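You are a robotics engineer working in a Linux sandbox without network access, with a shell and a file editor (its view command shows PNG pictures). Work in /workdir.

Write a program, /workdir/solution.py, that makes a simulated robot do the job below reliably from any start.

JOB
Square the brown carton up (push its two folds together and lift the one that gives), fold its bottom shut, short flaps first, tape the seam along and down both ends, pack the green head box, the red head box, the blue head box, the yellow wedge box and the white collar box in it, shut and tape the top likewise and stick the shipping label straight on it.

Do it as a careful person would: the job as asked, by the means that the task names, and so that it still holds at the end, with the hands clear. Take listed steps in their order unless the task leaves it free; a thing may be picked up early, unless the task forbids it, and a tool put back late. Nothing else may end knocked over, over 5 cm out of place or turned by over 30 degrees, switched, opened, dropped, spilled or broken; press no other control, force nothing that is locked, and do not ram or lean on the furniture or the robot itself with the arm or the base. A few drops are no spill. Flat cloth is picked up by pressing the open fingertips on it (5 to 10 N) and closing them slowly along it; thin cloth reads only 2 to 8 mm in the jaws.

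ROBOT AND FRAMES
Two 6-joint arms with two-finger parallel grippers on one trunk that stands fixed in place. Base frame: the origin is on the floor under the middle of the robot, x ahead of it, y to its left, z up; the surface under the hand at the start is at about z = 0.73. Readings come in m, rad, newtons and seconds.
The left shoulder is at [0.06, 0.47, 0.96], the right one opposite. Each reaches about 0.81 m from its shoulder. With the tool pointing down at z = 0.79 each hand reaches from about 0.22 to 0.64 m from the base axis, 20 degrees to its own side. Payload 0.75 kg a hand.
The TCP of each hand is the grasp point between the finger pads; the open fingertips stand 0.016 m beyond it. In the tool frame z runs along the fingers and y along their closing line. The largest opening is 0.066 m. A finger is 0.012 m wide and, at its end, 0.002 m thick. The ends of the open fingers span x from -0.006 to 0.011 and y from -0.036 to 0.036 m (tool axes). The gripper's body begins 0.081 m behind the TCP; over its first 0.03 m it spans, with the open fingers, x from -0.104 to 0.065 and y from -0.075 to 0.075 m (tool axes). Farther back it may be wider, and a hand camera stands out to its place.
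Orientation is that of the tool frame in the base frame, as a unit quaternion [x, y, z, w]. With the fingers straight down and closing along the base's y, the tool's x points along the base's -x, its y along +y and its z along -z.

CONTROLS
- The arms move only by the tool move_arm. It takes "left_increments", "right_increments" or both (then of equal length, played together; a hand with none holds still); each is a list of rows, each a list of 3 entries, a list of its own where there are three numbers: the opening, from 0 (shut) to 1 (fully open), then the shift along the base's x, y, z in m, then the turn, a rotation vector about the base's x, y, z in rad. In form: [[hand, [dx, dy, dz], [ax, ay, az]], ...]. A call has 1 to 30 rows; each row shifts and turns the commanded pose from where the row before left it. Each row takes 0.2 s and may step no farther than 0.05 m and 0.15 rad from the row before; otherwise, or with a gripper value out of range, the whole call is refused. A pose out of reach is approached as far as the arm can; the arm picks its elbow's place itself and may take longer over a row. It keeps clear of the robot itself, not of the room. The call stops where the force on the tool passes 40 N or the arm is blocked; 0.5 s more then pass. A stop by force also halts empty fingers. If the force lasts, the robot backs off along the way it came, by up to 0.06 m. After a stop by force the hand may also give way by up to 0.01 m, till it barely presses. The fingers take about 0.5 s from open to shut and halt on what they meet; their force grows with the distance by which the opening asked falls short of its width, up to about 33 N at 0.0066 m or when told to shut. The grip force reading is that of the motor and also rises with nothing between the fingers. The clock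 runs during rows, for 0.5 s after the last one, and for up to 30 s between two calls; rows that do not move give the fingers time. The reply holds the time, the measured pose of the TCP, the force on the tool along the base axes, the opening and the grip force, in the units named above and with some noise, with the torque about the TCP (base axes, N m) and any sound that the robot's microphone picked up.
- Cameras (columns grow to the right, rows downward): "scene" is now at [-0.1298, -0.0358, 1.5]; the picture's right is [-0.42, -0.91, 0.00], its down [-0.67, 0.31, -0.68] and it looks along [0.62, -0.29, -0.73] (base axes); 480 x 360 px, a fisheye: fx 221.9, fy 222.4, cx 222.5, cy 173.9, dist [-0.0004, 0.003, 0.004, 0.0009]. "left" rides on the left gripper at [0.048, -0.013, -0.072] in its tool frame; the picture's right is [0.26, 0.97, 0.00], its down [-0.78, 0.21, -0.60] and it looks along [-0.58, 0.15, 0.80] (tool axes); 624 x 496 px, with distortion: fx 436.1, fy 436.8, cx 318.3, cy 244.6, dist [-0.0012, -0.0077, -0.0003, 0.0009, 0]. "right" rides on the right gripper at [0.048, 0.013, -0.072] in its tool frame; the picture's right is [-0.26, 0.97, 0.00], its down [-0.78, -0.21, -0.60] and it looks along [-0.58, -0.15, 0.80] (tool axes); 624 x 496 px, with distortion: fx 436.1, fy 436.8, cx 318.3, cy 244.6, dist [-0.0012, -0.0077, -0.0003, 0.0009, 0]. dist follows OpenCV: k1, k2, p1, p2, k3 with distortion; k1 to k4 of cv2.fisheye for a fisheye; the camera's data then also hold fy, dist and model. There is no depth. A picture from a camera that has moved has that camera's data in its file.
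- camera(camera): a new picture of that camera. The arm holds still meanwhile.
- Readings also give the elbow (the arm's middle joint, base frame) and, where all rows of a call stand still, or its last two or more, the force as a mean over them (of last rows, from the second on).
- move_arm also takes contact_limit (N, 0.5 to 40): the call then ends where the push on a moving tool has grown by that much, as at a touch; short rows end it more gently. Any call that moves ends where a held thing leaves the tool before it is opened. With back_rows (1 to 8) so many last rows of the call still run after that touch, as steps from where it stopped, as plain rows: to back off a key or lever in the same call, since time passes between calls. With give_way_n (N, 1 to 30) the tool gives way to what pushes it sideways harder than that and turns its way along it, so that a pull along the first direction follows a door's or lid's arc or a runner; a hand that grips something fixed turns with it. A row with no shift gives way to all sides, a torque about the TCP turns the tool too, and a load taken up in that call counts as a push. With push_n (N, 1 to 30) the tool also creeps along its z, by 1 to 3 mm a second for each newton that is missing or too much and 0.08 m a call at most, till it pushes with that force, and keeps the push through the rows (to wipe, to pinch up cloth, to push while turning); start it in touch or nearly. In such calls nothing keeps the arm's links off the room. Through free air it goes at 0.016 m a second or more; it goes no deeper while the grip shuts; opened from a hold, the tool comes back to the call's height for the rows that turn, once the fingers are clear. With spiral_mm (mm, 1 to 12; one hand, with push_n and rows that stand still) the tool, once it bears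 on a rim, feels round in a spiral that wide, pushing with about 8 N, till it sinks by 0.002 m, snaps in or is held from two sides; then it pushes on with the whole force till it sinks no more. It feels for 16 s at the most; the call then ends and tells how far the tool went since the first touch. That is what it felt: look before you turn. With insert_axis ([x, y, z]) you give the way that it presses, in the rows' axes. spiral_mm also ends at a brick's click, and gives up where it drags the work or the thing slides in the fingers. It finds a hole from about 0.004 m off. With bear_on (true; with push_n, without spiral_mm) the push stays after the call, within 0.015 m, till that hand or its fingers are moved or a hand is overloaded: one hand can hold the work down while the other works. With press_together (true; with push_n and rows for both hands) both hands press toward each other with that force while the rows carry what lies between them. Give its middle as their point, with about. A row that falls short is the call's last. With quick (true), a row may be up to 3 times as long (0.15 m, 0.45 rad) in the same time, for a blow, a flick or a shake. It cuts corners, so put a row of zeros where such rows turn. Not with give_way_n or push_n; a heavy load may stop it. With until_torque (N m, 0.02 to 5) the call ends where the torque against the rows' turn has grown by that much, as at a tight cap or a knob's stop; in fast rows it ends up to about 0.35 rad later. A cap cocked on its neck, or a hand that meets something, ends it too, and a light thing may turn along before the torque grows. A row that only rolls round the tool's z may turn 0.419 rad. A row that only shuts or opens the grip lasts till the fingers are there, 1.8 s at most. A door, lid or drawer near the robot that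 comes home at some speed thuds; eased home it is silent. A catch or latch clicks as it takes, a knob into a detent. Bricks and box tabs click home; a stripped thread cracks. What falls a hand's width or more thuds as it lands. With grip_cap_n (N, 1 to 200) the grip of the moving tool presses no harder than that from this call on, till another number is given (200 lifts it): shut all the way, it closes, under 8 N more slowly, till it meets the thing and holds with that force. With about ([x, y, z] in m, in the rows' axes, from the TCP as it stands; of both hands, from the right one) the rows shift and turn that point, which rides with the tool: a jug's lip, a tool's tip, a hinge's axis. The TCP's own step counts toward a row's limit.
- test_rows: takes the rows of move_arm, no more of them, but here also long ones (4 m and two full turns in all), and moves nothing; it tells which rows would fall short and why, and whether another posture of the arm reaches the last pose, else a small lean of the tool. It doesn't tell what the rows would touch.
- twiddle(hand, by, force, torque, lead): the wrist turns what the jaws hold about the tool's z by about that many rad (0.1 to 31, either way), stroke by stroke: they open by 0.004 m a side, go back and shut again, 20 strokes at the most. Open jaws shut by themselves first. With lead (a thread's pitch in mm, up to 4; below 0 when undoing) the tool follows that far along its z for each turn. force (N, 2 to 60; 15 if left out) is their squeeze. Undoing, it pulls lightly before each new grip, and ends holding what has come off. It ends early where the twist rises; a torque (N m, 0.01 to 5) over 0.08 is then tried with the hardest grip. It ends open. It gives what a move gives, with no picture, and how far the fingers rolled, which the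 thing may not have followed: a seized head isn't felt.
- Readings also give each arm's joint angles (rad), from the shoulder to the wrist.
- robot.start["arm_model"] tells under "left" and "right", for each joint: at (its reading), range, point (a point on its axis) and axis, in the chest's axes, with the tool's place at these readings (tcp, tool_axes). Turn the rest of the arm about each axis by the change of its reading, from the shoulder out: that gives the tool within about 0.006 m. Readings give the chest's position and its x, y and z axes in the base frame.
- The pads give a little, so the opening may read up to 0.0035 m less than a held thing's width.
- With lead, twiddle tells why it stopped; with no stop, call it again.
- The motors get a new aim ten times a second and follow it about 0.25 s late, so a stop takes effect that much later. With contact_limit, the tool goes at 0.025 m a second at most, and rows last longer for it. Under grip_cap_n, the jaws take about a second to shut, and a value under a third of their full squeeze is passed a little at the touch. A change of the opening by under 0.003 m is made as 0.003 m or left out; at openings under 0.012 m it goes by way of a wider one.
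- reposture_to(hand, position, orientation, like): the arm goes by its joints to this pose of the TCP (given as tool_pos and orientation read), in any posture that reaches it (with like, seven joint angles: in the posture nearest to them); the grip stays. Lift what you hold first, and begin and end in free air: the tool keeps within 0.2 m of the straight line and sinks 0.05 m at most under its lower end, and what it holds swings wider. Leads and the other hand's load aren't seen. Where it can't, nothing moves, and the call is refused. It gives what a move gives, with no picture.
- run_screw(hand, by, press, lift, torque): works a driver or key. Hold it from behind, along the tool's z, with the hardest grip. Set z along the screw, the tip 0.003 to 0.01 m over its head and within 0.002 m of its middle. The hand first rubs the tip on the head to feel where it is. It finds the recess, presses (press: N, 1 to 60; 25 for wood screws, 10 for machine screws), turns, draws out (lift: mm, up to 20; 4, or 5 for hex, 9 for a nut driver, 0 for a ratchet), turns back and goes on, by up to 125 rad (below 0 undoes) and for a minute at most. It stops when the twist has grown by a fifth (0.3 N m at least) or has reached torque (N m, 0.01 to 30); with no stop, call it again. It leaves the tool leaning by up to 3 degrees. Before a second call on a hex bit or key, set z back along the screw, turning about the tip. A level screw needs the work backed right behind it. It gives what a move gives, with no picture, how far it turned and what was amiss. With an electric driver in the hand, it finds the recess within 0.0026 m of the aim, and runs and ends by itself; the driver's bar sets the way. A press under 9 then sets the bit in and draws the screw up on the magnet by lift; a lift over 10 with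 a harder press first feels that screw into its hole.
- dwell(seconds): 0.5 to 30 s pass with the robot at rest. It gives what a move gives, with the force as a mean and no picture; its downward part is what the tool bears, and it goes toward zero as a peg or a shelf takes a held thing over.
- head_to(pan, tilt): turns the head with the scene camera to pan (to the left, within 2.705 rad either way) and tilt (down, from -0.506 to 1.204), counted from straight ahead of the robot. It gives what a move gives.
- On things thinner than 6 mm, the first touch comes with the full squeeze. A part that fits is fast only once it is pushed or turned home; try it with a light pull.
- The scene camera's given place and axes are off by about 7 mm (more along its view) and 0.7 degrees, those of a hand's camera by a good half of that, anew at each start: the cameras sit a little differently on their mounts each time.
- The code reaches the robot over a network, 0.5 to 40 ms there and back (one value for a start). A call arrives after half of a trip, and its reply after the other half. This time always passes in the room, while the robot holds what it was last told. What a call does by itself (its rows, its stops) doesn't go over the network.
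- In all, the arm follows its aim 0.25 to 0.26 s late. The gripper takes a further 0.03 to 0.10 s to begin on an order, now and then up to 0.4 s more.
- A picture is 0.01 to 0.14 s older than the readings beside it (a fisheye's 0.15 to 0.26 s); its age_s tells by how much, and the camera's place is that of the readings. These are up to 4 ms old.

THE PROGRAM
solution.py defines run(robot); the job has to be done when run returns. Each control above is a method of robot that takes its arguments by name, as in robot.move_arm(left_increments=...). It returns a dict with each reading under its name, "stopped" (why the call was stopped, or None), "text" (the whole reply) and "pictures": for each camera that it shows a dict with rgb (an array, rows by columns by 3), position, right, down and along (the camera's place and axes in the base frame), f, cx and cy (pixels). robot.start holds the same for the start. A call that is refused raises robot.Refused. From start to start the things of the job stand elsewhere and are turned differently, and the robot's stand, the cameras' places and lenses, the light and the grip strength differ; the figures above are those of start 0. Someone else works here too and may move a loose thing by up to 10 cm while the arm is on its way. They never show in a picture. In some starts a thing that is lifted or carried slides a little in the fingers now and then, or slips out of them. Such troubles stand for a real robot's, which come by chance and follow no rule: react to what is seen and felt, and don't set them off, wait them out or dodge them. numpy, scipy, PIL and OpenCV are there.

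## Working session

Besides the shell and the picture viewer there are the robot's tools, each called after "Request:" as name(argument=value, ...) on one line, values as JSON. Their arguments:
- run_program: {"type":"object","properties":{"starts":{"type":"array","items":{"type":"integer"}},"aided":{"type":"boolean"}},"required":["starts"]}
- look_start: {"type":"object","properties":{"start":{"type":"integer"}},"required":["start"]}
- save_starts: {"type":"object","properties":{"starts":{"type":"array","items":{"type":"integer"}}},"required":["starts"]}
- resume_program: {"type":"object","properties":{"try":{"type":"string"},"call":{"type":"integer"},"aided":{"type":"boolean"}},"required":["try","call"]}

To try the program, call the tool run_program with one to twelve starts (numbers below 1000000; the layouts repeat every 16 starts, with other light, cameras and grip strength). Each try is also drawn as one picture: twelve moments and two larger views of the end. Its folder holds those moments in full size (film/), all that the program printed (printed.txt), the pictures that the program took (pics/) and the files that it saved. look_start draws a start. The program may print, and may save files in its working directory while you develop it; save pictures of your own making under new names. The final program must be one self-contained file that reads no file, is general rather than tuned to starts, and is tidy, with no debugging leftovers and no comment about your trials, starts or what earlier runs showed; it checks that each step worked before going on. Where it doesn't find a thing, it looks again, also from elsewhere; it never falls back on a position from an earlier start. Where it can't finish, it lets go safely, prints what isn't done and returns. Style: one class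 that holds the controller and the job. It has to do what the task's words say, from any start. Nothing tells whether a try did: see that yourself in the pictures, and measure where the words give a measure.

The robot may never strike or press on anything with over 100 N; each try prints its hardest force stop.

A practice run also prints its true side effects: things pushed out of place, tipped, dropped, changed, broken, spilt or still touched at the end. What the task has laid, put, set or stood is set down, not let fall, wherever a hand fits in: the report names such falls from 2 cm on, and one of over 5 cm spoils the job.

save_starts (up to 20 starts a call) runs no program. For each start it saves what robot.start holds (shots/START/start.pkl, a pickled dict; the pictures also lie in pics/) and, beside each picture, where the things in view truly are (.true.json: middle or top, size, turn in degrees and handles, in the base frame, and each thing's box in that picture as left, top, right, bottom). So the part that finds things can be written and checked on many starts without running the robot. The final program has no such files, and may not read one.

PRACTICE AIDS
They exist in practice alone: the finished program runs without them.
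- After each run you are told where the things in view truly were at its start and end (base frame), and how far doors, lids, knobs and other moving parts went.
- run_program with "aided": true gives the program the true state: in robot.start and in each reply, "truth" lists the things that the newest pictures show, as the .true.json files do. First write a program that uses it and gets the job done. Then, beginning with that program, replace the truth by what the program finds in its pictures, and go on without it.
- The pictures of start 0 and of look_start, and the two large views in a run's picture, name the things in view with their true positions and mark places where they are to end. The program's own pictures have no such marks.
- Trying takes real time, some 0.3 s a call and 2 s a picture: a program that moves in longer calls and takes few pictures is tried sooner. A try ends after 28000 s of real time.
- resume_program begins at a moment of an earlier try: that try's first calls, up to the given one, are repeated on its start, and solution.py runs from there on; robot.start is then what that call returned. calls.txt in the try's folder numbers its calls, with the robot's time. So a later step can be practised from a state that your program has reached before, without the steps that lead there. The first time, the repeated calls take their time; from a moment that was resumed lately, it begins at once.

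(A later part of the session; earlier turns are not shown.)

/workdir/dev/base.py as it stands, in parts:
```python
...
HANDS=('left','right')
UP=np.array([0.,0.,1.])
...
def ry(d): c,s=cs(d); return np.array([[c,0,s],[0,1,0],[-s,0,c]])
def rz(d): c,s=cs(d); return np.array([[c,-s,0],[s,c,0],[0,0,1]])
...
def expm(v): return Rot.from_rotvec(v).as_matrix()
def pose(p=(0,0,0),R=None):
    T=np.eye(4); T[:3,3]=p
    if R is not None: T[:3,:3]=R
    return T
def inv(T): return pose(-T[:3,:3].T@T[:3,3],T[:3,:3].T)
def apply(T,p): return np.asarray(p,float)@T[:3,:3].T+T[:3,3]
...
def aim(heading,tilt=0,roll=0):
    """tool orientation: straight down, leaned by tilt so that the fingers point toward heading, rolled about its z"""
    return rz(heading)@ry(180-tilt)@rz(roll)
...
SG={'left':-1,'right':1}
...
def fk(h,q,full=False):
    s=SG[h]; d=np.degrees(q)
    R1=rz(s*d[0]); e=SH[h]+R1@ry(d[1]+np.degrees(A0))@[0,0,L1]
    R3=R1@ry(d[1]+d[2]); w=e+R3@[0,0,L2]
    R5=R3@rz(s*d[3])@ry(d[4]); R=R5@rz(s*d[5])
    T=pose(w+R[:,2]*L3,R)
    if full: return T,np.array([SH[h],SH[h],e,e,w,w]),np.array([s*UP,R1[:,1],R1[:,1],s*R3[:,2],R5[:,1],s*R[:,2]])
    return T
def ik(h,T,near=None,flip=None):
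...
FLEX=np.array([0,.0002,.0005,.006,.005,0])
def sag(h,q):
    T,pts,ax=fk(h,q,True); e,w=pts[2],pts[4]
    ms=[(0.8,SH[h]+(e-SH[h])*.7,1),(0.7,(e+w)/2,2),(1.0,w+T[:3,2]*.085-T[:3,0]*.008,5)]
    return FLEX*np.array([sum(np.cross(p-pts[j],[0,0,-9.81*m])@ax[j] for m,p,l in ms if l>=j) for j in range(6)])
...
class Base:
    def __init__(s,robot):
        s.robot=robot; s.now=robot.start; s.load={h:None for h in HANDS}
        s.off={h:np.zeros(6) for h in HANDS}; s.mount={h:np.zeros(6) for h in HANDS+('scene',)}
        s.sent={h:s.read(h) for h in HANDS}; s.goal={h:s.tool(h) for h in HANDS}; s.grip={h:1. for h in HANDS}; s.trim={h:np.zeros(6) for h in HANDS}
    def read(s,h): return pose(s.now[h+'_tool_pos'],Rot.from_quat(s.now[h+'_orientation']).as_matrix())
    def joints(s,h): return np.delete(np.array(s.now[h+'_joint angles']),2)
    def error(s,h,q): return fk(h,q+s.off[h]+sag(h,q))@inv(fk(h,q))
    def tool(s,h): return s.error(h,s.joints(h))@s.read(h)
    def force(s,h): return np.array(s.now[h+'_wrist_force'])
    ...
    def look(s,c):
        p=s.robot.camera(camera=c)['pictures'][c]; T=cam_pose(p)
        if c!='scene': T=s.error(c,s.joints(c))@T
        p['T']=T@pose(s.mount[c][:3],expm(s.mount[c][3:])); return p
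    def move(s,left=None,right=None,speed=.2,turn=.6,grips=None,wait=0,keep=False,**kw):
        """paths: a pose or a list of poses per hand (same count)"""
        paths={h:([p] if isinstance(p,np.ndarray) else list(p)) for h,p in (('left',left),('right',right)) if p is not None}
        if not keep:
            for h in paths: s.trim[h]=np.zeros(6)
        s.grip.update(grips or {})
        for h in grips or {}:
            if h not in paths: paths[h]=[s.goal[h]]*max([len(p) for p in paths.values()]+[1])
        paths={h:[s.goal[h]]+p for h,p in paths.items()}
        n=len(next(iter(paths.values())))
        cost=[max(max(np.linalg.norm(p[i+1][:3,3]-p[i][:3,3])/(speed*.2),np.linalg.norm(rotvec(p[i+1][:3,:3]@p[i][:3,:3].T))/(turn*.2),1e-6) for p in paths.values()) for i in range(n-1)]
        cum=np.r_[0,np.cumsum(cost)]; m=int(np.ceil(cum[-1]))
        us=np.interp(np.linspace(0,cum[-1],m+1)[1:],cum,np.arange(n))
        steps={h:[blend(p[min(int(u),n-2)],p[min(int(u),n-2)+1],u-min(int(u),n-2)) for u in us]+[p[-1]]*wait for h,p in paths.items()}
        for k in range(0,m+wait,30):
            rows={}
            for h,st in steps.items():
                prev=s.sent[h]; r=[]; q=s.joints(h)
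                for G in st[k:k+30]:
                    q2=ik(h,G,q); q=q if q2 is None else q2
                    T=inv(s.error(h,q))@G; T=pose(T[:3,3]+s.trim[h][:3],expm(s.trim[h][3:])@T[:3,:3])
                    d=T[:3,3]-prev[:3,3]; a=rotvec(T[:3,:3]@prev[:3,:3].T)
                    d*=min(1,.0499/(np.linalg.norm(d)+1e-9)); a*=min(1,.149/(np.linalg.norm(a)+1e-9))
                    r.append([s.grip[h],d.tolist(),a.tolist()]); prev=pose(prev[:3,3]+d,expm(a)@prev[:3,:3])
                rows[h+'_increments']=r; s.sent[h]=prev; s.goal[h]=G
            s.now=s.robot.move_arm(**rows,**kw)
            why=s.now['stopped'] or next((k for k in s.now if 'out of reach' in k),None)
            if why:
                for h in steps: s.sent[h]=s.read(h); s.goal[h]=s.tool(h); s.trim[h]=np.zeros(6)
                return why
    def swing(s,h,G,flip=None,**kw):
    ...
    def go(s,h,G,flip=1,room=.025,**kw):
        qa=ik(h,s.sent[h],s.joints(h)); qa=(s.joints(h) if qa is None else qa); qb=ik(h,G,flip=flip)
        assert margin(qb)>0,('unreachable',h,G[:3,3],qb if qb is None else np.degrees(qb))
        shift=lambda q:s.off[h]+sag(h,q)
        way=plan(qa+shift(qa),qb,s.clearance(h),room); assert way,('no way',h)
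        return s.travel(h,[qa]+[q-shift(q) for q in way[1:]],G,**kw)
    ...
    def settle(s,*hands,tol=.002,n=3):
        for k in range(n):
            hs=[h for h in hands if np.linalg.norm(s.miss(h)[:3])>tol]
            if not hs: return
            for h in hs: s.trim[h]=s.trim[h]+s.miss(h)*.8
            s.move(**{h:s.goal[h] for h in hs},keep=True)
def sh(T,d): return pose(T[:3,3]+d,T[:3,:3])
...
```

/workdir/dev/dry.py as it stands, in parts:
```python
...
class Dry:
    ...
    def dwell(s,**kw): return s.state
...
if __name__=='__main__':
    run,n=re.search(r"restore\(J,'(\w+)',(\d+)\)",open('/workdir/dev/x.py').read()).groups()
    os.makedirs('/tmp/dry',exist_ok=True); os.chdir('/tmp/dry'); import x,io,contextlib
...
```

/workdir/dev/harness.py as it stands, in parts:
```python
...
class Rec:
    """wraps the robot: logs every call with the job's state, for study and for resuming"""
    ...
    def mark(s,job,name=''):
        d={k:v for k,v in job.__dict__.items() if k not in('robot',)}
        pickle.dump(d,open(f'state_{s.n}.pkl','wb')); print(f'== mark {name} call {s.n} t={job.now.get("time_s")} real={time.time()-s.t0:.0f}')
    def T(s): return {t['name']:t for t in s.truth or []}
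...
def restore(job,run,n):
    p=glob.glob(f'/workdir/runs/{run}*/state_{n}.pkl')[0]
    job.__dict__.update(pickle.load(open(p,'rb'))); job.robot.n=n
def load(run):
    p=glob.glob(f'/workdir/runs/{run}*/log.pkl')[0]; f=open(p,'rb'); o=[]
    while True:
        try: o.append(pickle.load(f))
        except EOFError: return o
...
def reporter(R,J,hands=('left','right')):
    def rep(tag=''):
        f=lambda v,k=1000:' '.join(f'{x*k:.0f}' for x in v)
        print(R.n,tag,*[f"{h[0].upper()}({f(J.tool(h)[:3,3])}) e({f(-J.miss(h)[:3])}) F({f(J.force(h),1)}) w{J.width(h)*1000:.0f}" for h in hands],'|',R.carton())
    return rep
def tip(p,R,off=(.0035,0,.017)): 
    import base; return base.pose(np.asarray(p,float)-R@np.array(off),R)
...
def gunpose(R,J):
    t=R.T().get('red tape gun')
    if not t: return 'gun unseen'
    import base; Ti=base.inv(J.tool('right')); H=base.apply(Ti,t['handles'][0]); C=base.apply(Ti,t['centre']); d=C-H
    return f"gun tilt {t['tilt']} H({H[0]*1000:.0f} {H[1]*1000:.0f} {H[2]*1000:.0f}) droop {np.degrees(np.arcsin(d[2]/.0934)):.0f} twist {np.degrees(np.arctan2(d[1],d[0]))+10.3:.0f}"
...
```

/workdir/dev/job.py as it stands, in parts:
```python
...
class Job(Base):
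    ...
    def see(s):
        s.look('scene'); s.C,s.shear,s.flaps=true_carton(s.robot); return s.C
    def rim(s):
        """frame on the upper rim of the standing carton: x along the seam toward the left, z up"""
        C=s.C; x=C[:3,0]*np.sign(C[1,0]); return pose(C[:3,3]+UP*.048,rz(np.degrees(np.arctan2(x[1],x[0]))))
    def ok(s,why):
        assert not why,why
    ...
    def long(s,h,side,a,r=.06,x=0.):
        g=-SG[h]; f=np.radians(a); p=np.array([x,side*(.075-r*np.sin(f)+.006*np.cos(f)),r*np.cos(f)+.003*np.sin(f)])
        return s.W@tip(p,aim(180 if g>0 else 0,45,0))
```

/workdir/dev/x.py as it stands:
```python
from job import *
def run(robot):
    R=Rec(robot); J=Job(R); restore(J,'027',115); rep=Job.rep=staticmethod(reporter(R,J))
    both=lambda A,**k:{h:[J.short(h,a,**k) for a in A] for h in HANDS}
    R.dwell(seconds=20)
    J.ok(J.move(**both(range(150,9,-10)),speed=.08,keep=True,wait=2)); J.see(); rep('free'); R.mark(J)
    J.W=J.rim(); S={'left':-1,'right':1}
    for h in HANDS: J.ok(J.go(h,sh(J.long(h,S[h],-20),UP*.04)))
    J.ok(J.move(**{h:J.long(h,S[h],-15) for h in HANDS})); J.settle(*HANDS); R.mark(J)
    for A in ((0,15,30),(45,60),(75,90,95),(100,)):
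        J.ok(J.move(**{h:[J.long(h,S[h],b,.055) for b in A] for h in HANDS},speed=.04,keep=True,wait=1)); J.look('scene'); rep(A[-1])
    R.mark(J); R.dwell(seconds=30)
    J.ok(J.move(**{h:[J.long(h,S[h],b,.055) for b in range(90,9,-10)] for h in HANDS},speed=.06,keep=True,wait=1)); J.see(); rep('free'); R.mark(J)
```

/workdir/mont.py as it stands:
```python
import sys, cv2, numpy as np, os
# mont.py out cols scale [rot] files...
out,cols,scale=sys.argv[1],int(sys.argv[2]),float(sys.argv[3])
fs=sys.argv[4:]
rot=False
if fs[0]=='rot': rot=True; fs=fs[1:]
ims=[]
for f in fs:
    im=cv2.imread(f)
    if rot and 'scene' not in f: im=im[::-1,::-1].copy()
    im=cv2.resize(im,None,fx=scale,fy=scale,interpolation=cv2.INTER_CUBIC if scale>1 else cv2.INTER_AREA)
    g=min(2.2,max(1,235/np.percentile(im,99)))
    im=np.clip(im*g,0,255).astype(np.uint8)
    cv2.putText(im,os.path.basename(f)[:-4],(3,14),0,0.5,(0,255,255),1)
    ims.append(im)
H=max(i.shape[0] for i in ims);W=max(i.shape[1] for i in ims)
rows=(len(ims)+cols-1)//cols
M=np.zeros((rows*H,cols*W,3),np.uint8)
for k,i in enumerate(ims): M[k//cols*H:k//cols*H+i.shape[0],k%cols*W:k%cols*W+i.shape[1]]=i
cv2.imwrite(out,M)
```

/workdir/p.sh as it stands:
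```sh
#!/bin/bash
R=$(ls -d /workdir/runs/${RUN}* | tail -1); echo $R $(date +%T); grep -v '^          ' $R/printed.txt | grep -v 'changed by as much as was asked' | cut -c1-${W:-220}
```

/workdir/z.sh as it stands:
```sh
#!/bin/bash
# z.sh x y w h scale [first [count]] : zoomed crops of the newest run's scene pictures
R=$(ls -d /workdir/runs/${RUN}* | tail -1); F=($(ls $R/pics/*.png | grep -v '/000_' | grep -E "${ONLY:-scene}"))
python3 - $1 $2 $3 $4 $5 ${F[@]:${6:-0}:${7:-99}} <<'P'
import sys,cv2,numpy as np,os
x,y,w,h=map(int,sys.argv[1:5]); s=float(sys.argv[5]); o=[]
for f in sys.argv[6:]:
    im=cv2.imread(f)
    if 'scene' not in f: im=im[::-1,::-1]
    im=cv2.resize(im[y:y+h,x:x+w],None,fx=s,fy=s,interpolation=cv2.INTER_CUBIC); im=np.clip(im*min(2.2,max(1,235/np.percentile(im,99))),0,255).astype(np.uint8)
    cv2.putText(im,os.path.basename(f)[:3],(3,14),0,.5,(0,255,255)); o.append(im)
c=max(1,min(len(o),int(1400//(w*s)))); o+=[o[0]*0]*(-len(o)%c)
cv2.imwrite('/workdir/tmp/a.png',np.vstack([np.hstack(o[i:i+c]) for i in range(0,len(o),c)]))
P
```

```bash
cd /workdir; cat > tmp/st3.py <<'E'
import sys,re,os; sys.path.insert(0,'dev')
from job import *
def chain(run):
    src=open(glob.glob(f'runs/{run}*/x.py')[0]).read(); m=re.search(r"restore\(J,'(\w+)',(\d+)\)",src)
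    return ([e for e in chain(m[1]) if e[0]<=int(m[2])] if m else [])+load(run)
st=pickle.load(open('shots/0/start.pkl','rb'))
h=sys.argv[2]; sent=pose(st[h+'_tool_pos'],Rot.from_quat(st[h+'_orientation']).as_matrix())
for n,name,kw,r in chain(sys.argv[1]):
    rows=kw.get(h+'_increments') or []
    if not rows: continue
    for g,d,a in rows: sent=pose(sent[:3,3]+d,expm(a)@sent[:3,:3])
    Tm=pose(r[h+'_tool_pos'],Rot.from_quat(r[h+'_orientation']).as_matrix())
    if r['stopped']: sent=Tm; continue
    q=np.delete(r[h+'_joint angles'],2); T,pts,ax=fk(h,q,True); F=np.array(r[h+'_wrist_force']); M=np.array(r[h+'_torque'])
    tau=np.array([ax[j]@(np.cross(T[:3,3]-pts[j],F)+M) for j in range(6)])
    f=lambda v,p=1:' '.join(f'{x:5.{p}f}' for x in v)
    if len(rows)>=int(sys.argv[3]): print(f'{n:3d} {len(rows):2d} q',f(np.degrees(q),0),'|dev',f(np.degrees(ik(h,Tm,q)-ik(h,sent,q))),'|tau',f(tau[:5]))
E
python3 tmp/st3.py 028 left 4;  python3 tmp/st3.py 028 right 12
```

```text
  1 15 q    53    44    82    25    36    35 |dev  -0.4  -1.0   1.2  -0.3  -0.2  -0.3 |tau  -0.0  -0.6  -0.2  -0.1   0.0
 11  8 q    54    50    76    23    36    39 |dev  -2.8  -1.0   1.2  -1.6   1.2   0.1 |tau  -4.6  -3.0   5.1  -1.3   3.6
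 15  4 q    53    50    76    23    36    38 |dev  -2.4  -0.7   0.6  -1.8   1.2   0.5 |tau  -4.1  -3.0   2.0  -1.0   1.8
 16  4 q    53    50    76    24    36    37 |dev  -2.1  -0.5   0.3  -1.3   1.2   0.2 |tau  -3.5  -5.0   0.3  -0.7   1.3
 17  6 q    53    50    76    24    36    37 |dev  -1.8  -0.5   0.2  -1.4   0.9   0.6 |tau  -3.1  -4.4  -0.0  -0.5   0.9
 18  7 q    48    50    92    94    28   -34 |dev  -1.7  -0.6   0.6  -0.2  -0.7  -0.6 |tau  -2.9  -0.5   1.7  -0.4  -0.5
 20  4 q    48    50    92    94    29   -34 |dev  -1.3  -0.6   0.4   0.1  -0.8  -0.2 |tau  -1.2  -0.7   0.5  -0.1  -0.2
 21  4 q    48    50    92    94    29   -34 |dev  -1.3  -0.5   0.4   0.5  -0.7  -0.6 |tau  -1.5  -0.9   0.3  -0.1  -0.2
 28  5 q    49    50    93    97    29   -36 |dev   0.7   0.3  -0.4   1.5   0.0  -0.8 |tau  -0.1  -1.3  -2.1   0.5  -0.0
 38  7 q    25    13   123    73    45   -28 |dev   0.5   0.4  -0.7   1.0  -0.2  -0.2 |tau  -0.3   0.6  -0.6   0.1  -0.6
 65  4 q    36    16    95    38    57    11 |dev  -0.3  -0.1  -0.2   0.9  -0.1  -0.3 |tau   0.2   0.1   1.1  -0.2   0.7
 71  7 q    43    24    84    26    58    25 |dev  -2.4  -0.3  -0.5  -0.5   0.7  -0.1 |tau  -2.6  -2.1   0.7  -0.8   1.1
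 73  5 q    41    20    92    37    55    14 |dev   0.4   1.5  -1.7   0.0   0.5   0.8 |tau  -0.3   0.3  -1.4   0.3  -1.0
 75  7 q    48    29    79    19    59    32 |dev  -1.4  -0.7  -0.4   0.3  -0.2  -0.6 |tau  -1.1  -2.9   0.0  -0.3   1.1
 77  7 q    40    20    93    37    54    13 |dev   0.3   1.4  -1.2   0.3   0.2   0.1 |tau  -0.7   0.2  -1.5   0.1  -1.1
 83 10 q    52    35    71     6    68    42 |dev  -0.1  -0.6  -0.7   0.5  -0.2  -0.7 |tau   0.4  -1.8  -0.0   0.2   0.7
 85  9 q    40    20    93    37    55    14 |dev   0.2   1.3  -1.4  -0.0   0.7   0.6 |tau  -0.7  -0.0  -1.5   0.1  -1.0
106  7 q    52    35    69     0    75    44 |dev  -0.2  -0.6  -1.0   0.5   0.2  -0.9 |tau  -0.0  -1.8  -0.1   0.0   0.7
117 10 q    39    20    94    36    54    14 |dev   0.2   1.3  -1.3   0.2   0.3   0.5 |tau  -0.1   0.0  -1.2   0.3  -0.8
119 19 q    40    47    36    39    74   -60 |dev  -0.5   4.5  -8.3   0.2   5.0   2.9 |tau   1.4   0.8   1.7   0.0   1.8
124  7 q    42    33    69    44    55   -72 |dev  -2.6   3.2  -4.5  -0.3   3.0   0.8 |tau  -2.6  -0.5  -2.4  -0.0  -1.9
126  5 q    44    30    77    47    50   -76 |dev  -2.6   2.2  -4.1  -0.2   2.8   0.8 |tau  -3.0  -2.1  -3.2   0.3  -1.8
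128  6 q    45    29    83    51    45   -81 |dev  -1.9   0.9  -4.0  -0.7   3.0   1.5 |tau  -2.0  -3.8  -3.4   0.6  -1.1
133  9 q    43    35    64    43    58   -71 |dev  -0.1   2.1  -3.7   0.0   3.6   0.6 |tau   0.7   0.0   1.2  -0.1   1.0
  1 15 q    -7    19   133    44    40   -38 |dev   0.1  -1.4   1.3   0.1   0.6   0.4 |tau   0.3   0.2   1.1  -0.2   0.5
 45 16 q    38     9   103     4    68    40 |dev   0.4   1.4   0.2  -0.6   0.8  -0.2 |tau  -0.2   0.9   0.7  -0.1  -0.0
 66 12 q    31    -3   120    39    46    20 |dev  -0.1   0.6  -0.6  -1.4   0.5   0.1 |tau  -0.5  -0.2  -1.1  -0.0  -0.6
120 15 q    59     3   107    33    32   -41 |dev  -0.4   0.3   0.4  -0.6   0.2   0.2 |tau   0.4   0.3   0.8   0.0   0.4
```

```bash
cd /workdir; cat > tmp/k.py <<'E'
import sys; sys.path.insert(0,'dev')
from job import *
sent=pickle.load(open('runs/028_start0/state_118.pkl','rb'))['sent']['left']; q=None
for n,name,kw,r in load('028'):
    if n==119:
        for g,d,a in kw['left_increments']:
            sent=pose(sent[:3,3]+d,expm(a)@sent[:3,:3]); q=ik('left',sent,q,1); print(np.round(d,3),np.round(a,3),np.degrees(q).round())
        print(r['text'][-400:])
E
python3 tmp/k.py; grep -n "119" runs/028_start0/calls.txt | cut -c1-300
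```

```text
[ 0.035  0.01  -0.017] [-0.037 -0.038  0.061] [35. 21. 95. 39. 49.  9.]
[ 0.035  0.015 -0.018] [-0.027 -0.043  0.067] [32. 24. 95. 42. 44.  4.]
[ 0.017 -0.021  0.026] [-0.1   -0.012  0.031] [32. 25. 90. 47. 45.  3.]
[ 0.016 -0.02   0.029] [-0.102 -0.012  0.026] [32. 26. 85. 52. 45.  3.]
[ 0.014 -0.018  0.031] [-0.104 -0.012  0.021] [32. 27. 81. 58. 46.  2.]
[-0.002 -0.009  0.003] [ 0.017 -0.081 -0.089] [32. 29. 78. 56. 47. -3.]
[-0.002 -0.008  0.003] [ 0.016 -0.082 -0.088] [33. 30. 76. 55. 49. -7.]
[-0.002 -0.008  0.003] [ 0.015 -0.082 -0.088] [ 34.  31.  73.  54.  51. -12.]
[-0.002 -0.007  0.003] [ 0.015 -0.082 -0.087] [ 34.  32.  70.  52.  52. -16.]
[-0.002 -0.007  0.002] [ 0.014 -0.081 -0.087] [ 35.  33.  68.  51.  54. -21.]
[-0.003 -0.007  0.002] [ 0.013 -0.081 -0.087] [ 36.  34.  65.  50.  56. -26.]
[-0.003 -0.006  0.002] [ 0.012 -0.081 -0.087] [ 36.  35.  63.  49.  57. -30.]
[-0.003 -0.006  0.002] [ 0.011 -0.08  -0.086] [ 37.  36.  60.  47.  59. -35.]
[-0.003 -0.006  0.001] [ 0.011 -0.08  -0.086] [ 37.  37.  57.  46.  61. -40.]
[-0.003 -0.005  0.001] [ 0.01  -0.079 -0.086] [ 38.  38.  55.  45.  62. -44.]
[-0.003 -0.005  0.001] [ 0.009 -0.079 -0.086] [ 39.  39.  52.  43.  64. -49.]
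[-0.003 -0.005  0.001] [ 0.009 -0.078 -0.086] [ 39.  41.  50.  42.  66. -54.]
[-0.003 -0.004  0.001] [ 0.009 -0.077 -0.086] [ 40.  42.  47.  41.  67. -58.]
[-0.003 -0.004  0.001] [ 0.008 -0.076 -0.086] [ 41.  43.  44.  39.  69. -63.]
ce: [2.1, 2.6, 0.0]
right_torque: [-0.03, 0.03, 0.01]
right_width: 0.0
right_grip_force: 23.6
right_joint angles: [0.675, 0.113, 0.0, 1.963, 0.641, 0.723, 0.487]
right_elbow: [0.1332, -0.4119, 1.251]
left joints allow a turn about the tool's z of: [1.92, -4.014]
chest position: [-0.0001, 0.0001, 0.9598]
chest axes: [[1.0, 0.0, 0.0], [0.0, 1.0, 0.0], [0.0, 0.0, 1.0]]
head pan, tilt: [-0.435, 0.824]
83:83 119.8 s move_arm
84:84 119.8 s camera
119:119 263.1 s move_arm
```

```bash
cd /workdir; for r in 003 004 005 007 008 009 010 011 012 013 014 015 016; do echo $r $(ls runs/${r}_start0/pics/*.png | xargs -n1 basename | tr '\n' ' ' | sed 's/.png//g' | cut -c1-200); done; ls tmp
```

```text
003 000_left 000_right 000_scene 002_right 004_right 006_right 009_right 011_right 013_right 016_right 019_left 022_left 024_left 026_scene
004 000_left 000_right 000_scene 002_right 004_right 006_right 009_right 012_right 015_right 018_right 023_right 027_right 030_right 032_right 035_left 037_left 041_left
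005 000_left 000_right 000_scene 002_left 003_right 006_left 007_right 017_left 018_right 025_left 026_right 033_left 034_right 035_scene
007 000_left 000_right 000_scene 005_left 007_left 011_left 013_left 016_right 018_right 020_right 022_right 025_right 032_left 033_right 042_left 043_right 050_left 051_right 052_scene
008 053_scene 064_left 065_right
009 000_left 000_right 000_scene 003_scene 023_right 026_scene 045_right 049_scene 068_right 072_scene 091_right 095_scene 114_right
010 024_right 025_scene 035_scene
011 025_right 026_scene 035_scene 040_scene 045_scene 050_scene 052_scene 053_left 057_scene
012 000_left 000_right 000_scene 005_right 010_scene 015_scene 016_left
013
014 015_left 018_left 023_left 027_left 028_scene
015 020_left 026_left 031_left 035_left 036_scene
016 021_left 025_left 028_left 029_scene 033_left 037_left 038_scene
a.png
b.png
cal.pkl
fing.pkl
g.py
k.py
right0.png
right1.png
scene0.png
scene1.png
scene2.png
scene3.png
st.py
st2.py
st3.py
t.py
t2.pyls: cannot access 'runs/013_start0/pics/*.png': No such file or directory
basename: missing operand
Try 'basename --help' for more information.
```

```bash
cd /workdir; python3 mont.py tmp/a.png 3 0.75 rot runs/004_start0/pics/0{02,04,06,09,12,15}_right.png runs/016_start0/pics/0{21,33,37}_left.png
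```

```text
(no output)
```

View /workdir/tmp/a.png

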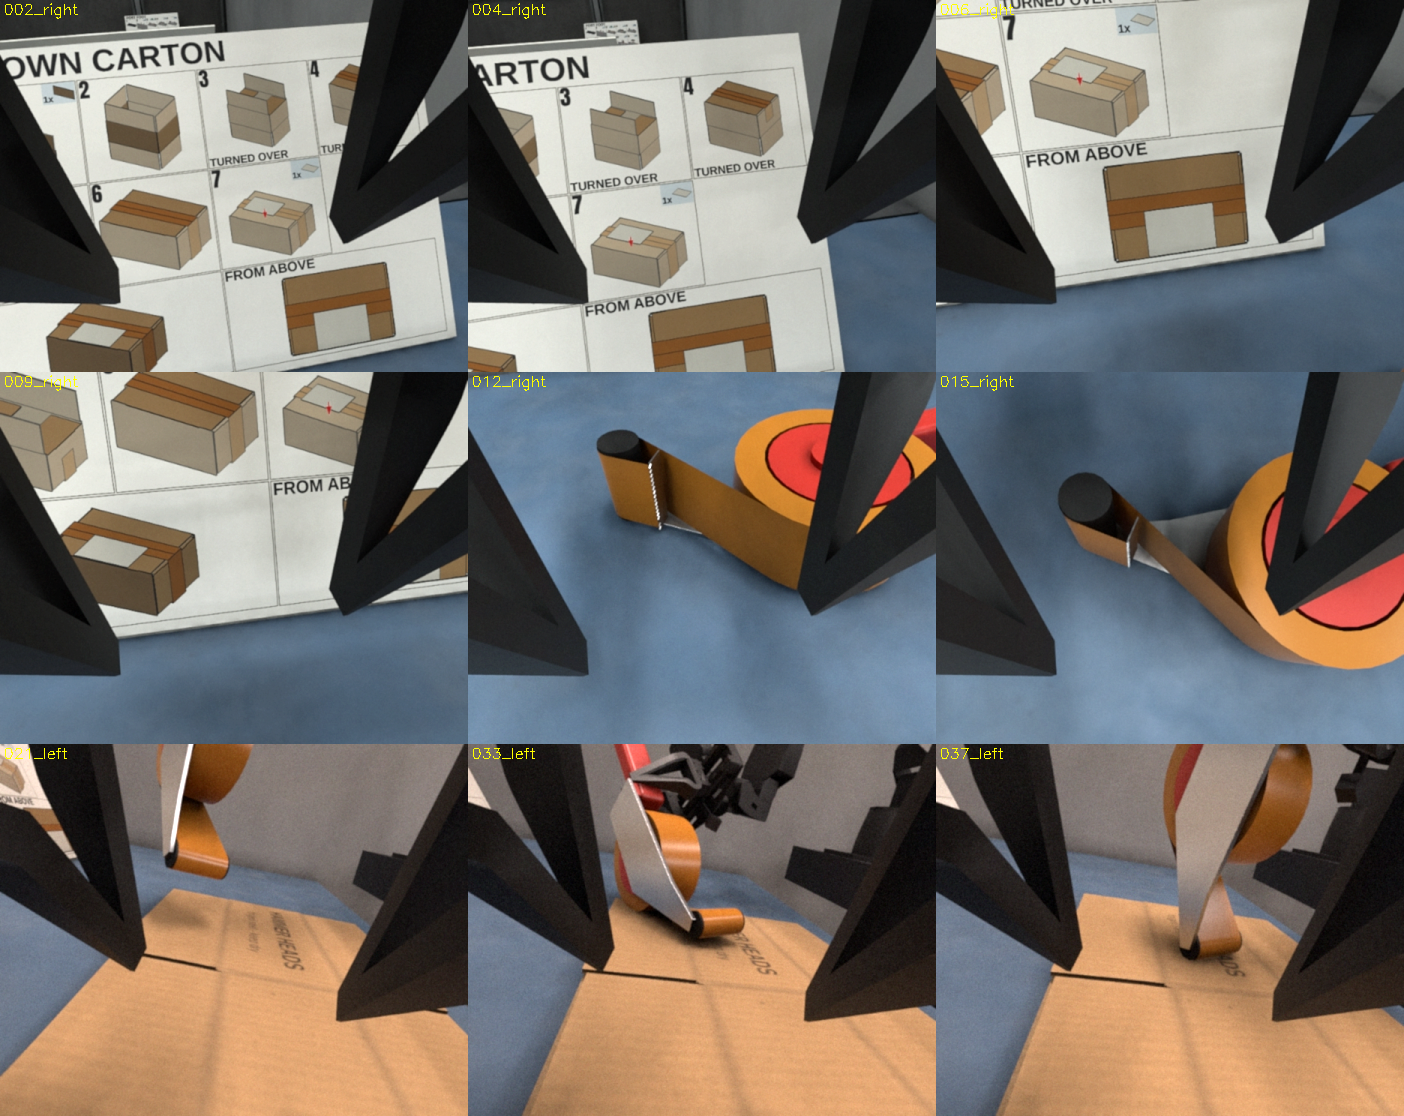

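```bash
cd /workdir; python3 - <<'E'
s=open('dev/base.py').read()
s=s.replace("def move(s,left=None,right=None,speed=.2,turn=.6,grips=None,wait=0,keep=False,**kw):","def move(s,left=None,right=None,speed=.2,turn=.6,grips=None,wait=0,keep=False,push=None,**kw):")
s=s.replace("""        n=len(next(iter(paths.values())))
""","""        n=len(next(iter(paths.values())))
        want={h:np.vstack([s.push[h],np.broadcast_to((push or {}).get(h,np.zeros(3)),(n-1,3))]) for h in paths}
""")
s=s.replace("/(turn*.2),1e-6) for p in paths.values()) for i in range(n-1)]","/(turn*.2),np.linalg.norm(want[h][i+1]-want[h][i])/3,1e-6) for h,p in paths.items()) for i in range(n-1)]")
s=s.replace("""                for G in st[k:k+30]:
                    q2=ik(h,G,q); q=q if q2 is None else q2
                    T=inv(s.error(h,q))@G;""","""                for G,u in zip(st[k:k+30],np.r_[us,[n-1]*wait][k:]):
                    q2=ik(h,G,q); q=q if q2 is None else q2; s.push[h]=np.array([np.interp(u,np.arange(n),w) for w in want[h].T])
                    T=s.lead(h,q)@inv(s.error(h,q))@G;""")
s=s.replace("s.goal[h]=s.tool(h); s.trim[h]=np.zeros(6)\n                return why","s.goal[h]=s.tool(h); s.trim[h]=np.zeros(6); s.push[h]=np.zeros(3)\n                return why")
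s=s.replace("    def tool(s,h):","""    def torques(s,h,q):
        T,pts,ax=fk(h,q,True); loads=[(s.point[h],s.push[h]),(s.weight[h][:3],UP*s.weight[h][3])]
        return sum((np.cross(apply(T,p)-pts,F)*ax).sum(1) for p,F in loads)
    def lead(s,h,q): return fk(h,q+s.torques(h,q)*(1/KP+FLEX))@inv(fk(h,q))
    def tool(s,h):""")
s=s.replace("def tool(s,h): return s.error(h,s.joints(h))@s.read(h)","def tool(s,h): q=s.joints(h); return fk(h,q+s.off[h]+sag(h,q)-FLEX*s.torques(h,q))@inv(fk(h,q))@s.read(h)")
s=s.replace("s.load={h:None for h in HANDS}","s.load={h:None for h in HANDS}; s.push={h:np.zeros(3) for h in HANDS}; s.point={h:np.array([.0035,0,.017]) for h in HANDS}; s.weight={h:np.zeros(4) for h in HANDS}")
s=s.replace("def sag(h,q):","KP=np.array([75.,260,150,38,95,40])\ndef sag(h,q):")
s=s.replace("shift=lambda q:s.off[h]+sag(h,q)","s.push[h]=np.zeros(3); shift=lambda q:s.off[h]+sag(h,q)-s.torques(h,q)*(1/KP+FLEX)")
s=s.replace("s.move(**{h:s.goal[h] for h in hs},keep=True)","s.move(**{h:s.goal[h] for h in hs},keep=True,push=dict(s.push))")
open('dev/base.py','w').write(s)
E
cat >> dev/job.py <<'E'
    def hold(s,x,z,tilt=45): return s.W@tip([x,0,z],aim(180,tilt,0))
ROL=np.array([.231,-.0326,0])
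GUN=np.array([[u,0,0,.016] for u in (-.055,-.03,0,.03,.06)]+[[.1285+.03*np.cos(a),.026+.03*np.sin(a),z,.027] for a in np.arange(6)*1.047 for z in(-.008,.008)]+[[.2,-.02,z,.022] for z in(-.015,.015)]+[[.231,-.0326,z,.014] for z in (-.018,0,.018)])
def gun(p,t,psi):
    """gun pose with its roller at p, its nose leaned by psi from straight down toward the travel t"""
    f=np.radians(psi); u=-UP*np.cos(f)+t*np.sin(f); v=-UP*np.sin(f)-t*np.cos(f); Rg=np.column_stack([u,v,np.cross(u,v)])
    return pose(np.asarray(p)-Rg@ROL,Rg)
E
cat > dev/x.py <<'E'
from job import *
def run(robot):
    R=Rec(robot); J=Job(R); restore(J,'028',123); rep=Job.rep=staticmethod(reporter(R,J)); S={'left':-1,'right':1}
    def F(h,a): f=np.radians(a); return J.W[:3,:3]@[0,-S[h]*np.cos(f),-np.sin(f)]*np.interp(a,[0,30,90],[1,3,5])
    for A in ((0,15,30),(45,60),(75,90)):
        J.ok(J.move(**{h:[J.long(h,S[h],b,.05) for b in A] for h in HANDS},speed=.04,push={h:[F(h,b) for b in A] for h in HANDS})); J.look('scene'); rep(A[-1])
    J.settle(*HANDS,tol=.005); J.look('scene'); rep(); R.dwell(seconds=10)
    J.ok(J.move(**{h:[J.long(h,S[h],b,.055) for b in range(80,9,-10)] for h in HANDS},speed=.06)); J.see(); rep('free'); J.W=J.rim()
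    J.ok(J.move(**{h:sh(J.goal[h],UP*.03-J.W[:3,0]*SG[h]*.06) for h in HANDS},grips={'left':1}))
    g=apply(pose([.32,-.584,.759],rz(10)),[.045,0,0]); J.grip['right']=.7
    J.ok(J.go('right',pose(g+UP*.08,aim(-170)))); J.settle('right')
    J.ok(J.move(right=pose(g-UP*.006,aim(-170)),speed=.08,keep=True)); J.settle('right',n=2)
    J.ok(J.move(grips={'right':0},wait=4,keep=True)); J.see(); rep('gun'); print(gunpose(R,J)); R.mark(J); J.W=J.rim()
    J.ok(J.move(left=J.hold(.06,.07))); J.settle('left')
    J.ok(J.move(left=J.hold(.06,.002),speed=.04,keep=True,push={'left':-UP*8})); J.see(); rep('hold'); R.mark(J)
    J.TG=pose([0,0,-.004],ry(-7))@pose([-.045,0,0],np.diag([1,-1,-1.])); J.W=J.rim()
    J.load['right']=np.column_stack([apply(J.TG,GUN[:,:3]),GUN[:,3]]); J.weight['right']=np.r_[apply(J.TG,[.1,.01,0]),5]; J.point['right']=apply(J.TG,ROL)
    J.ok(J.move(right=sh(J.goal['right'],UP*.1),speed=.1))
    for psi in (-50,-20,0,20,40,60):
        for x in (-.13,0,.13):
            G=gun(apply(J.W,[x,0,-.02]),J.W[:3,0],psi)@inv(J.TG); print('#',psi,x,G[:3,3].round(2),[None if q is None else np.degrees(q).round() for q in [ik('right',G,flip=f) for f in (1,-1)]]) if 'Dry' in str(robot) else 0
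    R.mark(J)
E
python3 dev/dry.py
```

```text
dry ok
# -50 -0.13 [ 0.36 -0.03  1.03] [array([ 78.,  35.,  81., -86.,  88.,  65.]), array([  78.,   35.,   81.,   94.,  -88., -115.])]
# -50 0 [0.37 0.1  1.03] [None, None]
# -50 0.13 [0.39 0.22 1.03] [None, None]
# -20 -0.13 [ 0.35 -0.12  1.07] [array([ 76.,  14., 105., -86.,  83.,  99.]), array([ 76.,  14., 105.,  94., -83., -81.])]
# -20 0 [0.36 0.01 1.07] [array([ 78.,  38.,  66., -84.,  86.,  83.]), array([ 78.,  38.,  66.,  96., -86., -97.])]
# -20 0.13 [0.38 0.14 1.07] [None, None]
# 0 -0.13 [ 0.34 -0.19  1.07] [array([ 75.,   2., 122., -89.,  79., 123.]), array([ 75.,   2., 122.,  91., -79., -57.])]
# 0 0 [ 0.36 -0.06  1.07] [array([ 77.,  23.,  90., -86.,  82., 113.]), array([ 77.,  23.,  90.,  94., -82., -67.])]
# 0 0.13 [0.37 0.07 1.07] [array([ 79.,  54.,  35., -83.,  86.,  89.]), array([ 79.,  54.,  35.,  97., -86., -91.])]
# 20 -0.13 [ 0.33 -0.25  1.05] [array([ 73.,  -7., 138., -93.,  76., 151.]), array([ 73.,  -7., 138.,  87., -76., -29.])]
# 20 0 [ 0.35 -0.12  1.05] [array([ 76.,  14., 110., -90.,  79., 144.]), array([ 76.,  14., 110.,  90., -79., -36.])]
# 20 0.13 [0.36 0.01 1.05] [array([ 78.,  36.,  73., -86.,  81., 129.]), array([ 78.,  36.,  73.,  94., -81., -51.])]
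# 40 -0.13 [ 0.33 -0.3   1.  ] [array([  70.,   -8.,  152., -101.,   75., -175.]), array([ 70.,  -8., 152.,  79., -75.,   5.])]
# 40 0 [ 0.34 -0.17  1.  ] [array([ 75.,  12., 126., -96.,  78., 177.]), array([ 75.,  12., 126.,  84., -78.,  -3.])]
# 40 0.13 [ 0.36 -0.04  1.  ] [array([ 77.,  30.,  94., -91.,  79., 164.]), array([ 77.,  30.,  94.,  89., -79., -16.])]
# 60 -0.13 [ 0.32 -0.33  0.95] [array([  66.,    6.,  161., -111.,   82., -131.]), array([ 66.,   6., 161.,  69., -82.,  49.])]
# 60 0 [ 0.34 -0.2   0.95] [array([  74.,   18.,  135., -102.,   80., -146.]), array([ 74.,  18., 135.,  78., -80.,  34.])]
# 60 0.13 [ 0.35 -0.07  0.95] [array([  77.,   33.,  105.,  -97.,   79., -162.]), array([ 77.,  33., 105.,  83., -79.,  18.])]
```

```bash
cd /workdir; python3 - <<'E'
s=open('/workdir/dev/x.py').read()
s=s[:s.index('    for psi in')]+'''    t=J.W[:3,0]; at=lambda x,z,psi:gun(apply(J.W,[x,0,z]),t,psi)@inv(J.TG)
    J.ok(J.go('right',at(-.16,-.05,15),flip=-1)); J.settle('right'); J.see(); rep('near'); print(gunpose(R,J)); R.mark(J)
    J.ok(J.move(right=at(-.125,-.05,15),speed=.04,keep=True,push={'right':t*4},wait=2)); J.see(); rep('wall')
    J.ok(J.move(right=at(-.125,-.005,15),speed=.04,keep=True,push={'right':t*4})); J.see(); rep('up')
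    A=(20,45,70,90)
    J.ok(J.move(right=[at(-.11-.014*np.cos(np.radians(a)),.002+.0115*np.sin(np.radians(a)),15) for a in A],speed=.03,keep=True,push={'right':[t*4*np.cos(np.radians(a))-UP*6*np.sin(np.radians(a)) for a in A]})); J.see(); rep('corner')
    J.ok(J.move(right=at(-.03,.0135,10),speed=.04,keep=True,push={'right':-UP*8})); J.see(); rep('top'); print([t['name'] for t in R.truth if 'tape' in t['name']]); R.mark(J)
'''
open('/workdir/dev/x.py','w').write(s)
E
python3 dev/dry.py
```

```text
dry ok
```

Request:
resume_program(try="runs/028_start0", call=123, aided=true)

```text
start 0: the program ran to its end; ended at 326 s after 40 calls; force stops 0; side effects: order carton front bottom is still touched; order gun is still touched; picture: runs/029_start0/film.png
truly, at the start (base frame, m): brown carton middle [0.355, -0.14, 0.732], turned -90.0 degrees; green head box middle [0.464, 0.138, 0.745], turned -101.0 degrees; brown carton inside top [0.313, -0.14, 0.808], turned -90.0 degrees; red head box middle [0.269, 0.167, 0.746], turned -108.0 degrees; blue head box middle [0.437, 0.229, 0.747], turned -171.0 degrees; yellow wedge box middle [0.625, 0.069, 0.745], turned 177.0 degrees; white collar box middle [0.55, 0.196, 0.744], turned 10.0 degrees; shipping label middle [0.585, -0.045, 0.805], turned -90.0 degrees; brown carton left wall middle [0.355, -0.105, 0.738], turned to 2.0 degrees (shut 90.0, open 0.0); brown carton left bottom flap middle [0.273, -0.105, 0.738], turned to 0.0 degrees (shut 90.0, open 0.0); brown carton front bottom flap middle [0.269, -0.14, 0.732], turned to 0.0 degrees (shut 90.0, open 0.0); brown carton left top flap middle [0.437, -0.105, 0.738], turned to 0.0 degrees (shut 90.0, open 0.0); brown carton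 back bottom flap middle [0.269, -0.29, 0.741], turned to 0.0 degrees (shut 90.0, open 0.0); brown carton back wall middle [0.355, -0.29, 0.741], turned to 178.0 degrees (shut 90.0, open 0.0); brown carton front top flap middle [0.441, -0.14, 0.732], turned to 0.0 degrees (shut 90.0, open 0.0); brown carton back top flap middle [0.441, -0.29, 0.741], turned to 0.0 degrees (shut 90.0, open 0.0)
truly, at the end (base frame, m): green head box middle [0.464, 0.138, 0.745], turned -101.0 degrees; red head box middle [0.253, 0.2, 0.746], turned -132.0 degrees; blue head box middle [0.437, 0.229, 0.747], turned -171.0 degrees; white collar box middle [0.55, 0.196, 0.744], turned 10.0 degrees; shipping label middle [0.585, -0.045, 0.805], turned -90.0 degrees; brown carton back wall middle [0.312, 0.075, 0.888], turned to 87.6 degrees (shut 90.0, open 0.0); red tape gun middle [0.302, -0.114, 0.97], turned 10.0 degrees; brown carton back top flap middle [0.388, 0.115, 0.888], turned to -1.0 degrees (shut 90.0, open 0.0); brown carton back bottom flap middle [0.238, 0.036, 0.874], turned to 21.0 degrees (shut 90.0, open 0.0); brown carton left bottom flap middle [0.243, 0.116, 0.811], turned to 93.1 degrees (shut 90.0, open 0.0); brown carton front bottom flap middle [0.249, 0.031, 0.761], turned to 43.4 degrees (shut 90.0, open 0.0); brown carton left wall middle [0.262, 0.17, 0.808], turned to 92.4 degrees (shut 90.0, open 0.0); label feeder middle [0.611, -0.045, 0.767], turned -90.0 degrees
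truly, parts that move: brown carton left wall turns from 90 (shut) to 0 (open) degrees: 2 at the start, 2 to 92.4 on the way, 92.4 at the end; brown carton left bottom flap turns from 90 (shut) to 0 (open) degrees: 0 at the start, 0 to 155.4 on the way, 93.1 at the end; brown carton front bottom flap turns from 90 (shut) to 0 (open) degrees: 0 at the start, -0.1 to 90.5 on the way, 43.4 at the end; brown carton left top flap turns from 90 (shut) to 0 (open) degrees: 0 at the start, 0 to 0 on the way, 0 at the end; brown carton back bottom flap turns from 90 (shut) to 0 (open) degrees: 0 at the start, -1.3 to 42.4 on the way, 21 at the end; brown carton back wall turns from 90 (shut) to 0 (open) degrees: 178 at the start, 87.6 to 178 on the way, 87.6 at the end; brown carton front top flap turns from 90 (shut) to 0 (open) degrees: 0 at the start, -0.2 to 18.9 on the way, 7.6 at the end; brown carton back top flap turns from 90 (shut) to 0 (open) degrees: 0 at the start, -12.6 to 1.3 on the way, -1 at the end
3 809) x(4 100 0) z(100 -4 -0) sh87.4 rb93 bb21 lb94
== mark  call 148 t=307.0 real=60
155 near L(377 35 928) e(-6 9 -6) F(0 0 0) w66 R(280 -241 976) e(-0 1 -1) F(-1 -2 -6) w22 | C(285 -3 809) x(4 100 0) z(100 -4 -0) sh87.4 rb93 bb21 lb94
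gun tilt 111 H(-29 2 -24) droop 28 twist -3
== mark  call 155 t=318.2 real=80
157 wall L(377 35 927) e(-6 9 -6) F(0 -0 0) w66 R(282 -202 982) e(0 5 5) F(-0 -5 -4) w22 | C(307 7 809) x(-16 99 -0) z(99 16 -0) sh90.7 fb43 rb92 bb21 lb93
159 up L(377 35 927) e(-6 9 -6) F(0 1 1) w66 R(281 -199 1024) e(-0 8 1) F(0 -2 -7) w22 | C(307 7 809) x(-16 99 -0) z(99 16 -0) sh91.1 fb43 rb92 bb21 lb93
161 corner L(377 35 927) e(-6 9 -6) F(-0 0 1) w66 R(281 -193 1033) e(-2 -1 -8) F(-1 -4 -4) w22 | C(307 5 809) x(-16 99 0) z(99 16 -0) sh89.0 fb43 rb92 bb21 lb93
163 top L(376 35 926) e(-6 9 -7) F(-0 0 1) w66 R(289 -103 1032) e(4 -6 -15) F(0 -6 -4) w22 | C(314 70 811) x(-46 89 -2) z(89 46 -0) sh92.4 fb43 rb92 bb21 lb93
['red tape gun']
== mark  call 163 t=326.5 real=97
                                                                                                                                                                                                                                                                                                                                                                                                                                                                                                                                                                                                                                                                                                                                                                                                                                                                                                                                                                                                                                                                                                                                                                                                                                                                                                                                                                                                                                                                                                                                                            .
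```

```bash
cd /workdir; ./p.sh | head -14 | cut -c1-170;  ./z.sh 100 70 230 210 1.5 5
```

```text
/workdir/runs/029_start0 11:04:11
125 30 L(422 -21 957) e(10 0 -4) F(8 -4 5) w0 R(294 -26 958) e(-6 1 -3) F(-6 -2 3) w0 | C(354 -23 854) x(9 100 0) z(-0 0 -100) sh87.4 fb32 rb101 bb24 lb100
127 60 L(411 -16 949) e(19 3 5) F(10 -6 8) w0 R(306 -25 941) e(-14 4 -3) F(-6 -0 7) w0 | C(351 -23 854) x(9 100 -0) z(-0 -0 -100) sh87.4 fb62 ft2 rb93 bb35 lb95
129 90 L(407 -12 932) e(26 6 13) F(10 -4 11) w0 R(322 -28 924) e(-8 2 4) F(-7 -4 15) w0 | C(338 -21 853) x(7 100 0) z(1 0 -100) sh87.4 fb89 ft10 rb93 bb36 bt-4 lb94
133  L(396 -11 928) e(15 7 9) F(9 8 25) w0 R(321 -25 920) e(-8 6 1) F(-10 -2 16) w0 | C(328 -20 852) x(7 100 -0) z(1 -0 -100) sh87.4 fb90 ft17 rb93 bb40 bt-11 lb94
136 free L(419 -32 969) e(-9 -9 -2) F(-7 6 -1) w0 R(292 -28 962) e(8 -3 -9) F(5 4 -2) w0 | C(371 -40 870) x(23 97 -0) z(35 -8 -93) sh90.0 fb18 ft8 rb93 bb20 lb94
143 gun L(447 30 991) e(5 -5 -11) F(4 -2 -0) w66 R(363 -577 754) e(-1 -1 1) F(1 0 5) w22 | C(369 -42 869) x(20 98 0) z(33 -7 -94) sh87.4 fb37 rb93 bb21 lb94
gun tilt 0 H(-44 -2 -5) droop -0 twist 0
== mark  call 143 t=302.3 real=50
148 hold L(378 35 930) e(-4 9 -3) F(-0 -0 2) w66 R(363 -577 754) e(-1 -1 1) F(1 1 6) w22 | C(285 -3 809) x(4 100 0) z(100 -4 -0) sh87.4 rb93 bb21 lb94
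== mark  call 148 t=307.0 real=60
155 near L(377 35 928) e(-6 9 -6) F(0 0 0) w66 R(280 -241 976) e(-0 1 -1) F(-1 -2 -6) w22 | C(285 -3 809) x(4 100 0) z(100 -4 -0) sh87.4 rb93 bb21 lb94
gun tilt 111 H(-29 2 -24) droop 28 twist -3
== mark  call 155 t=318.2 real=80
```

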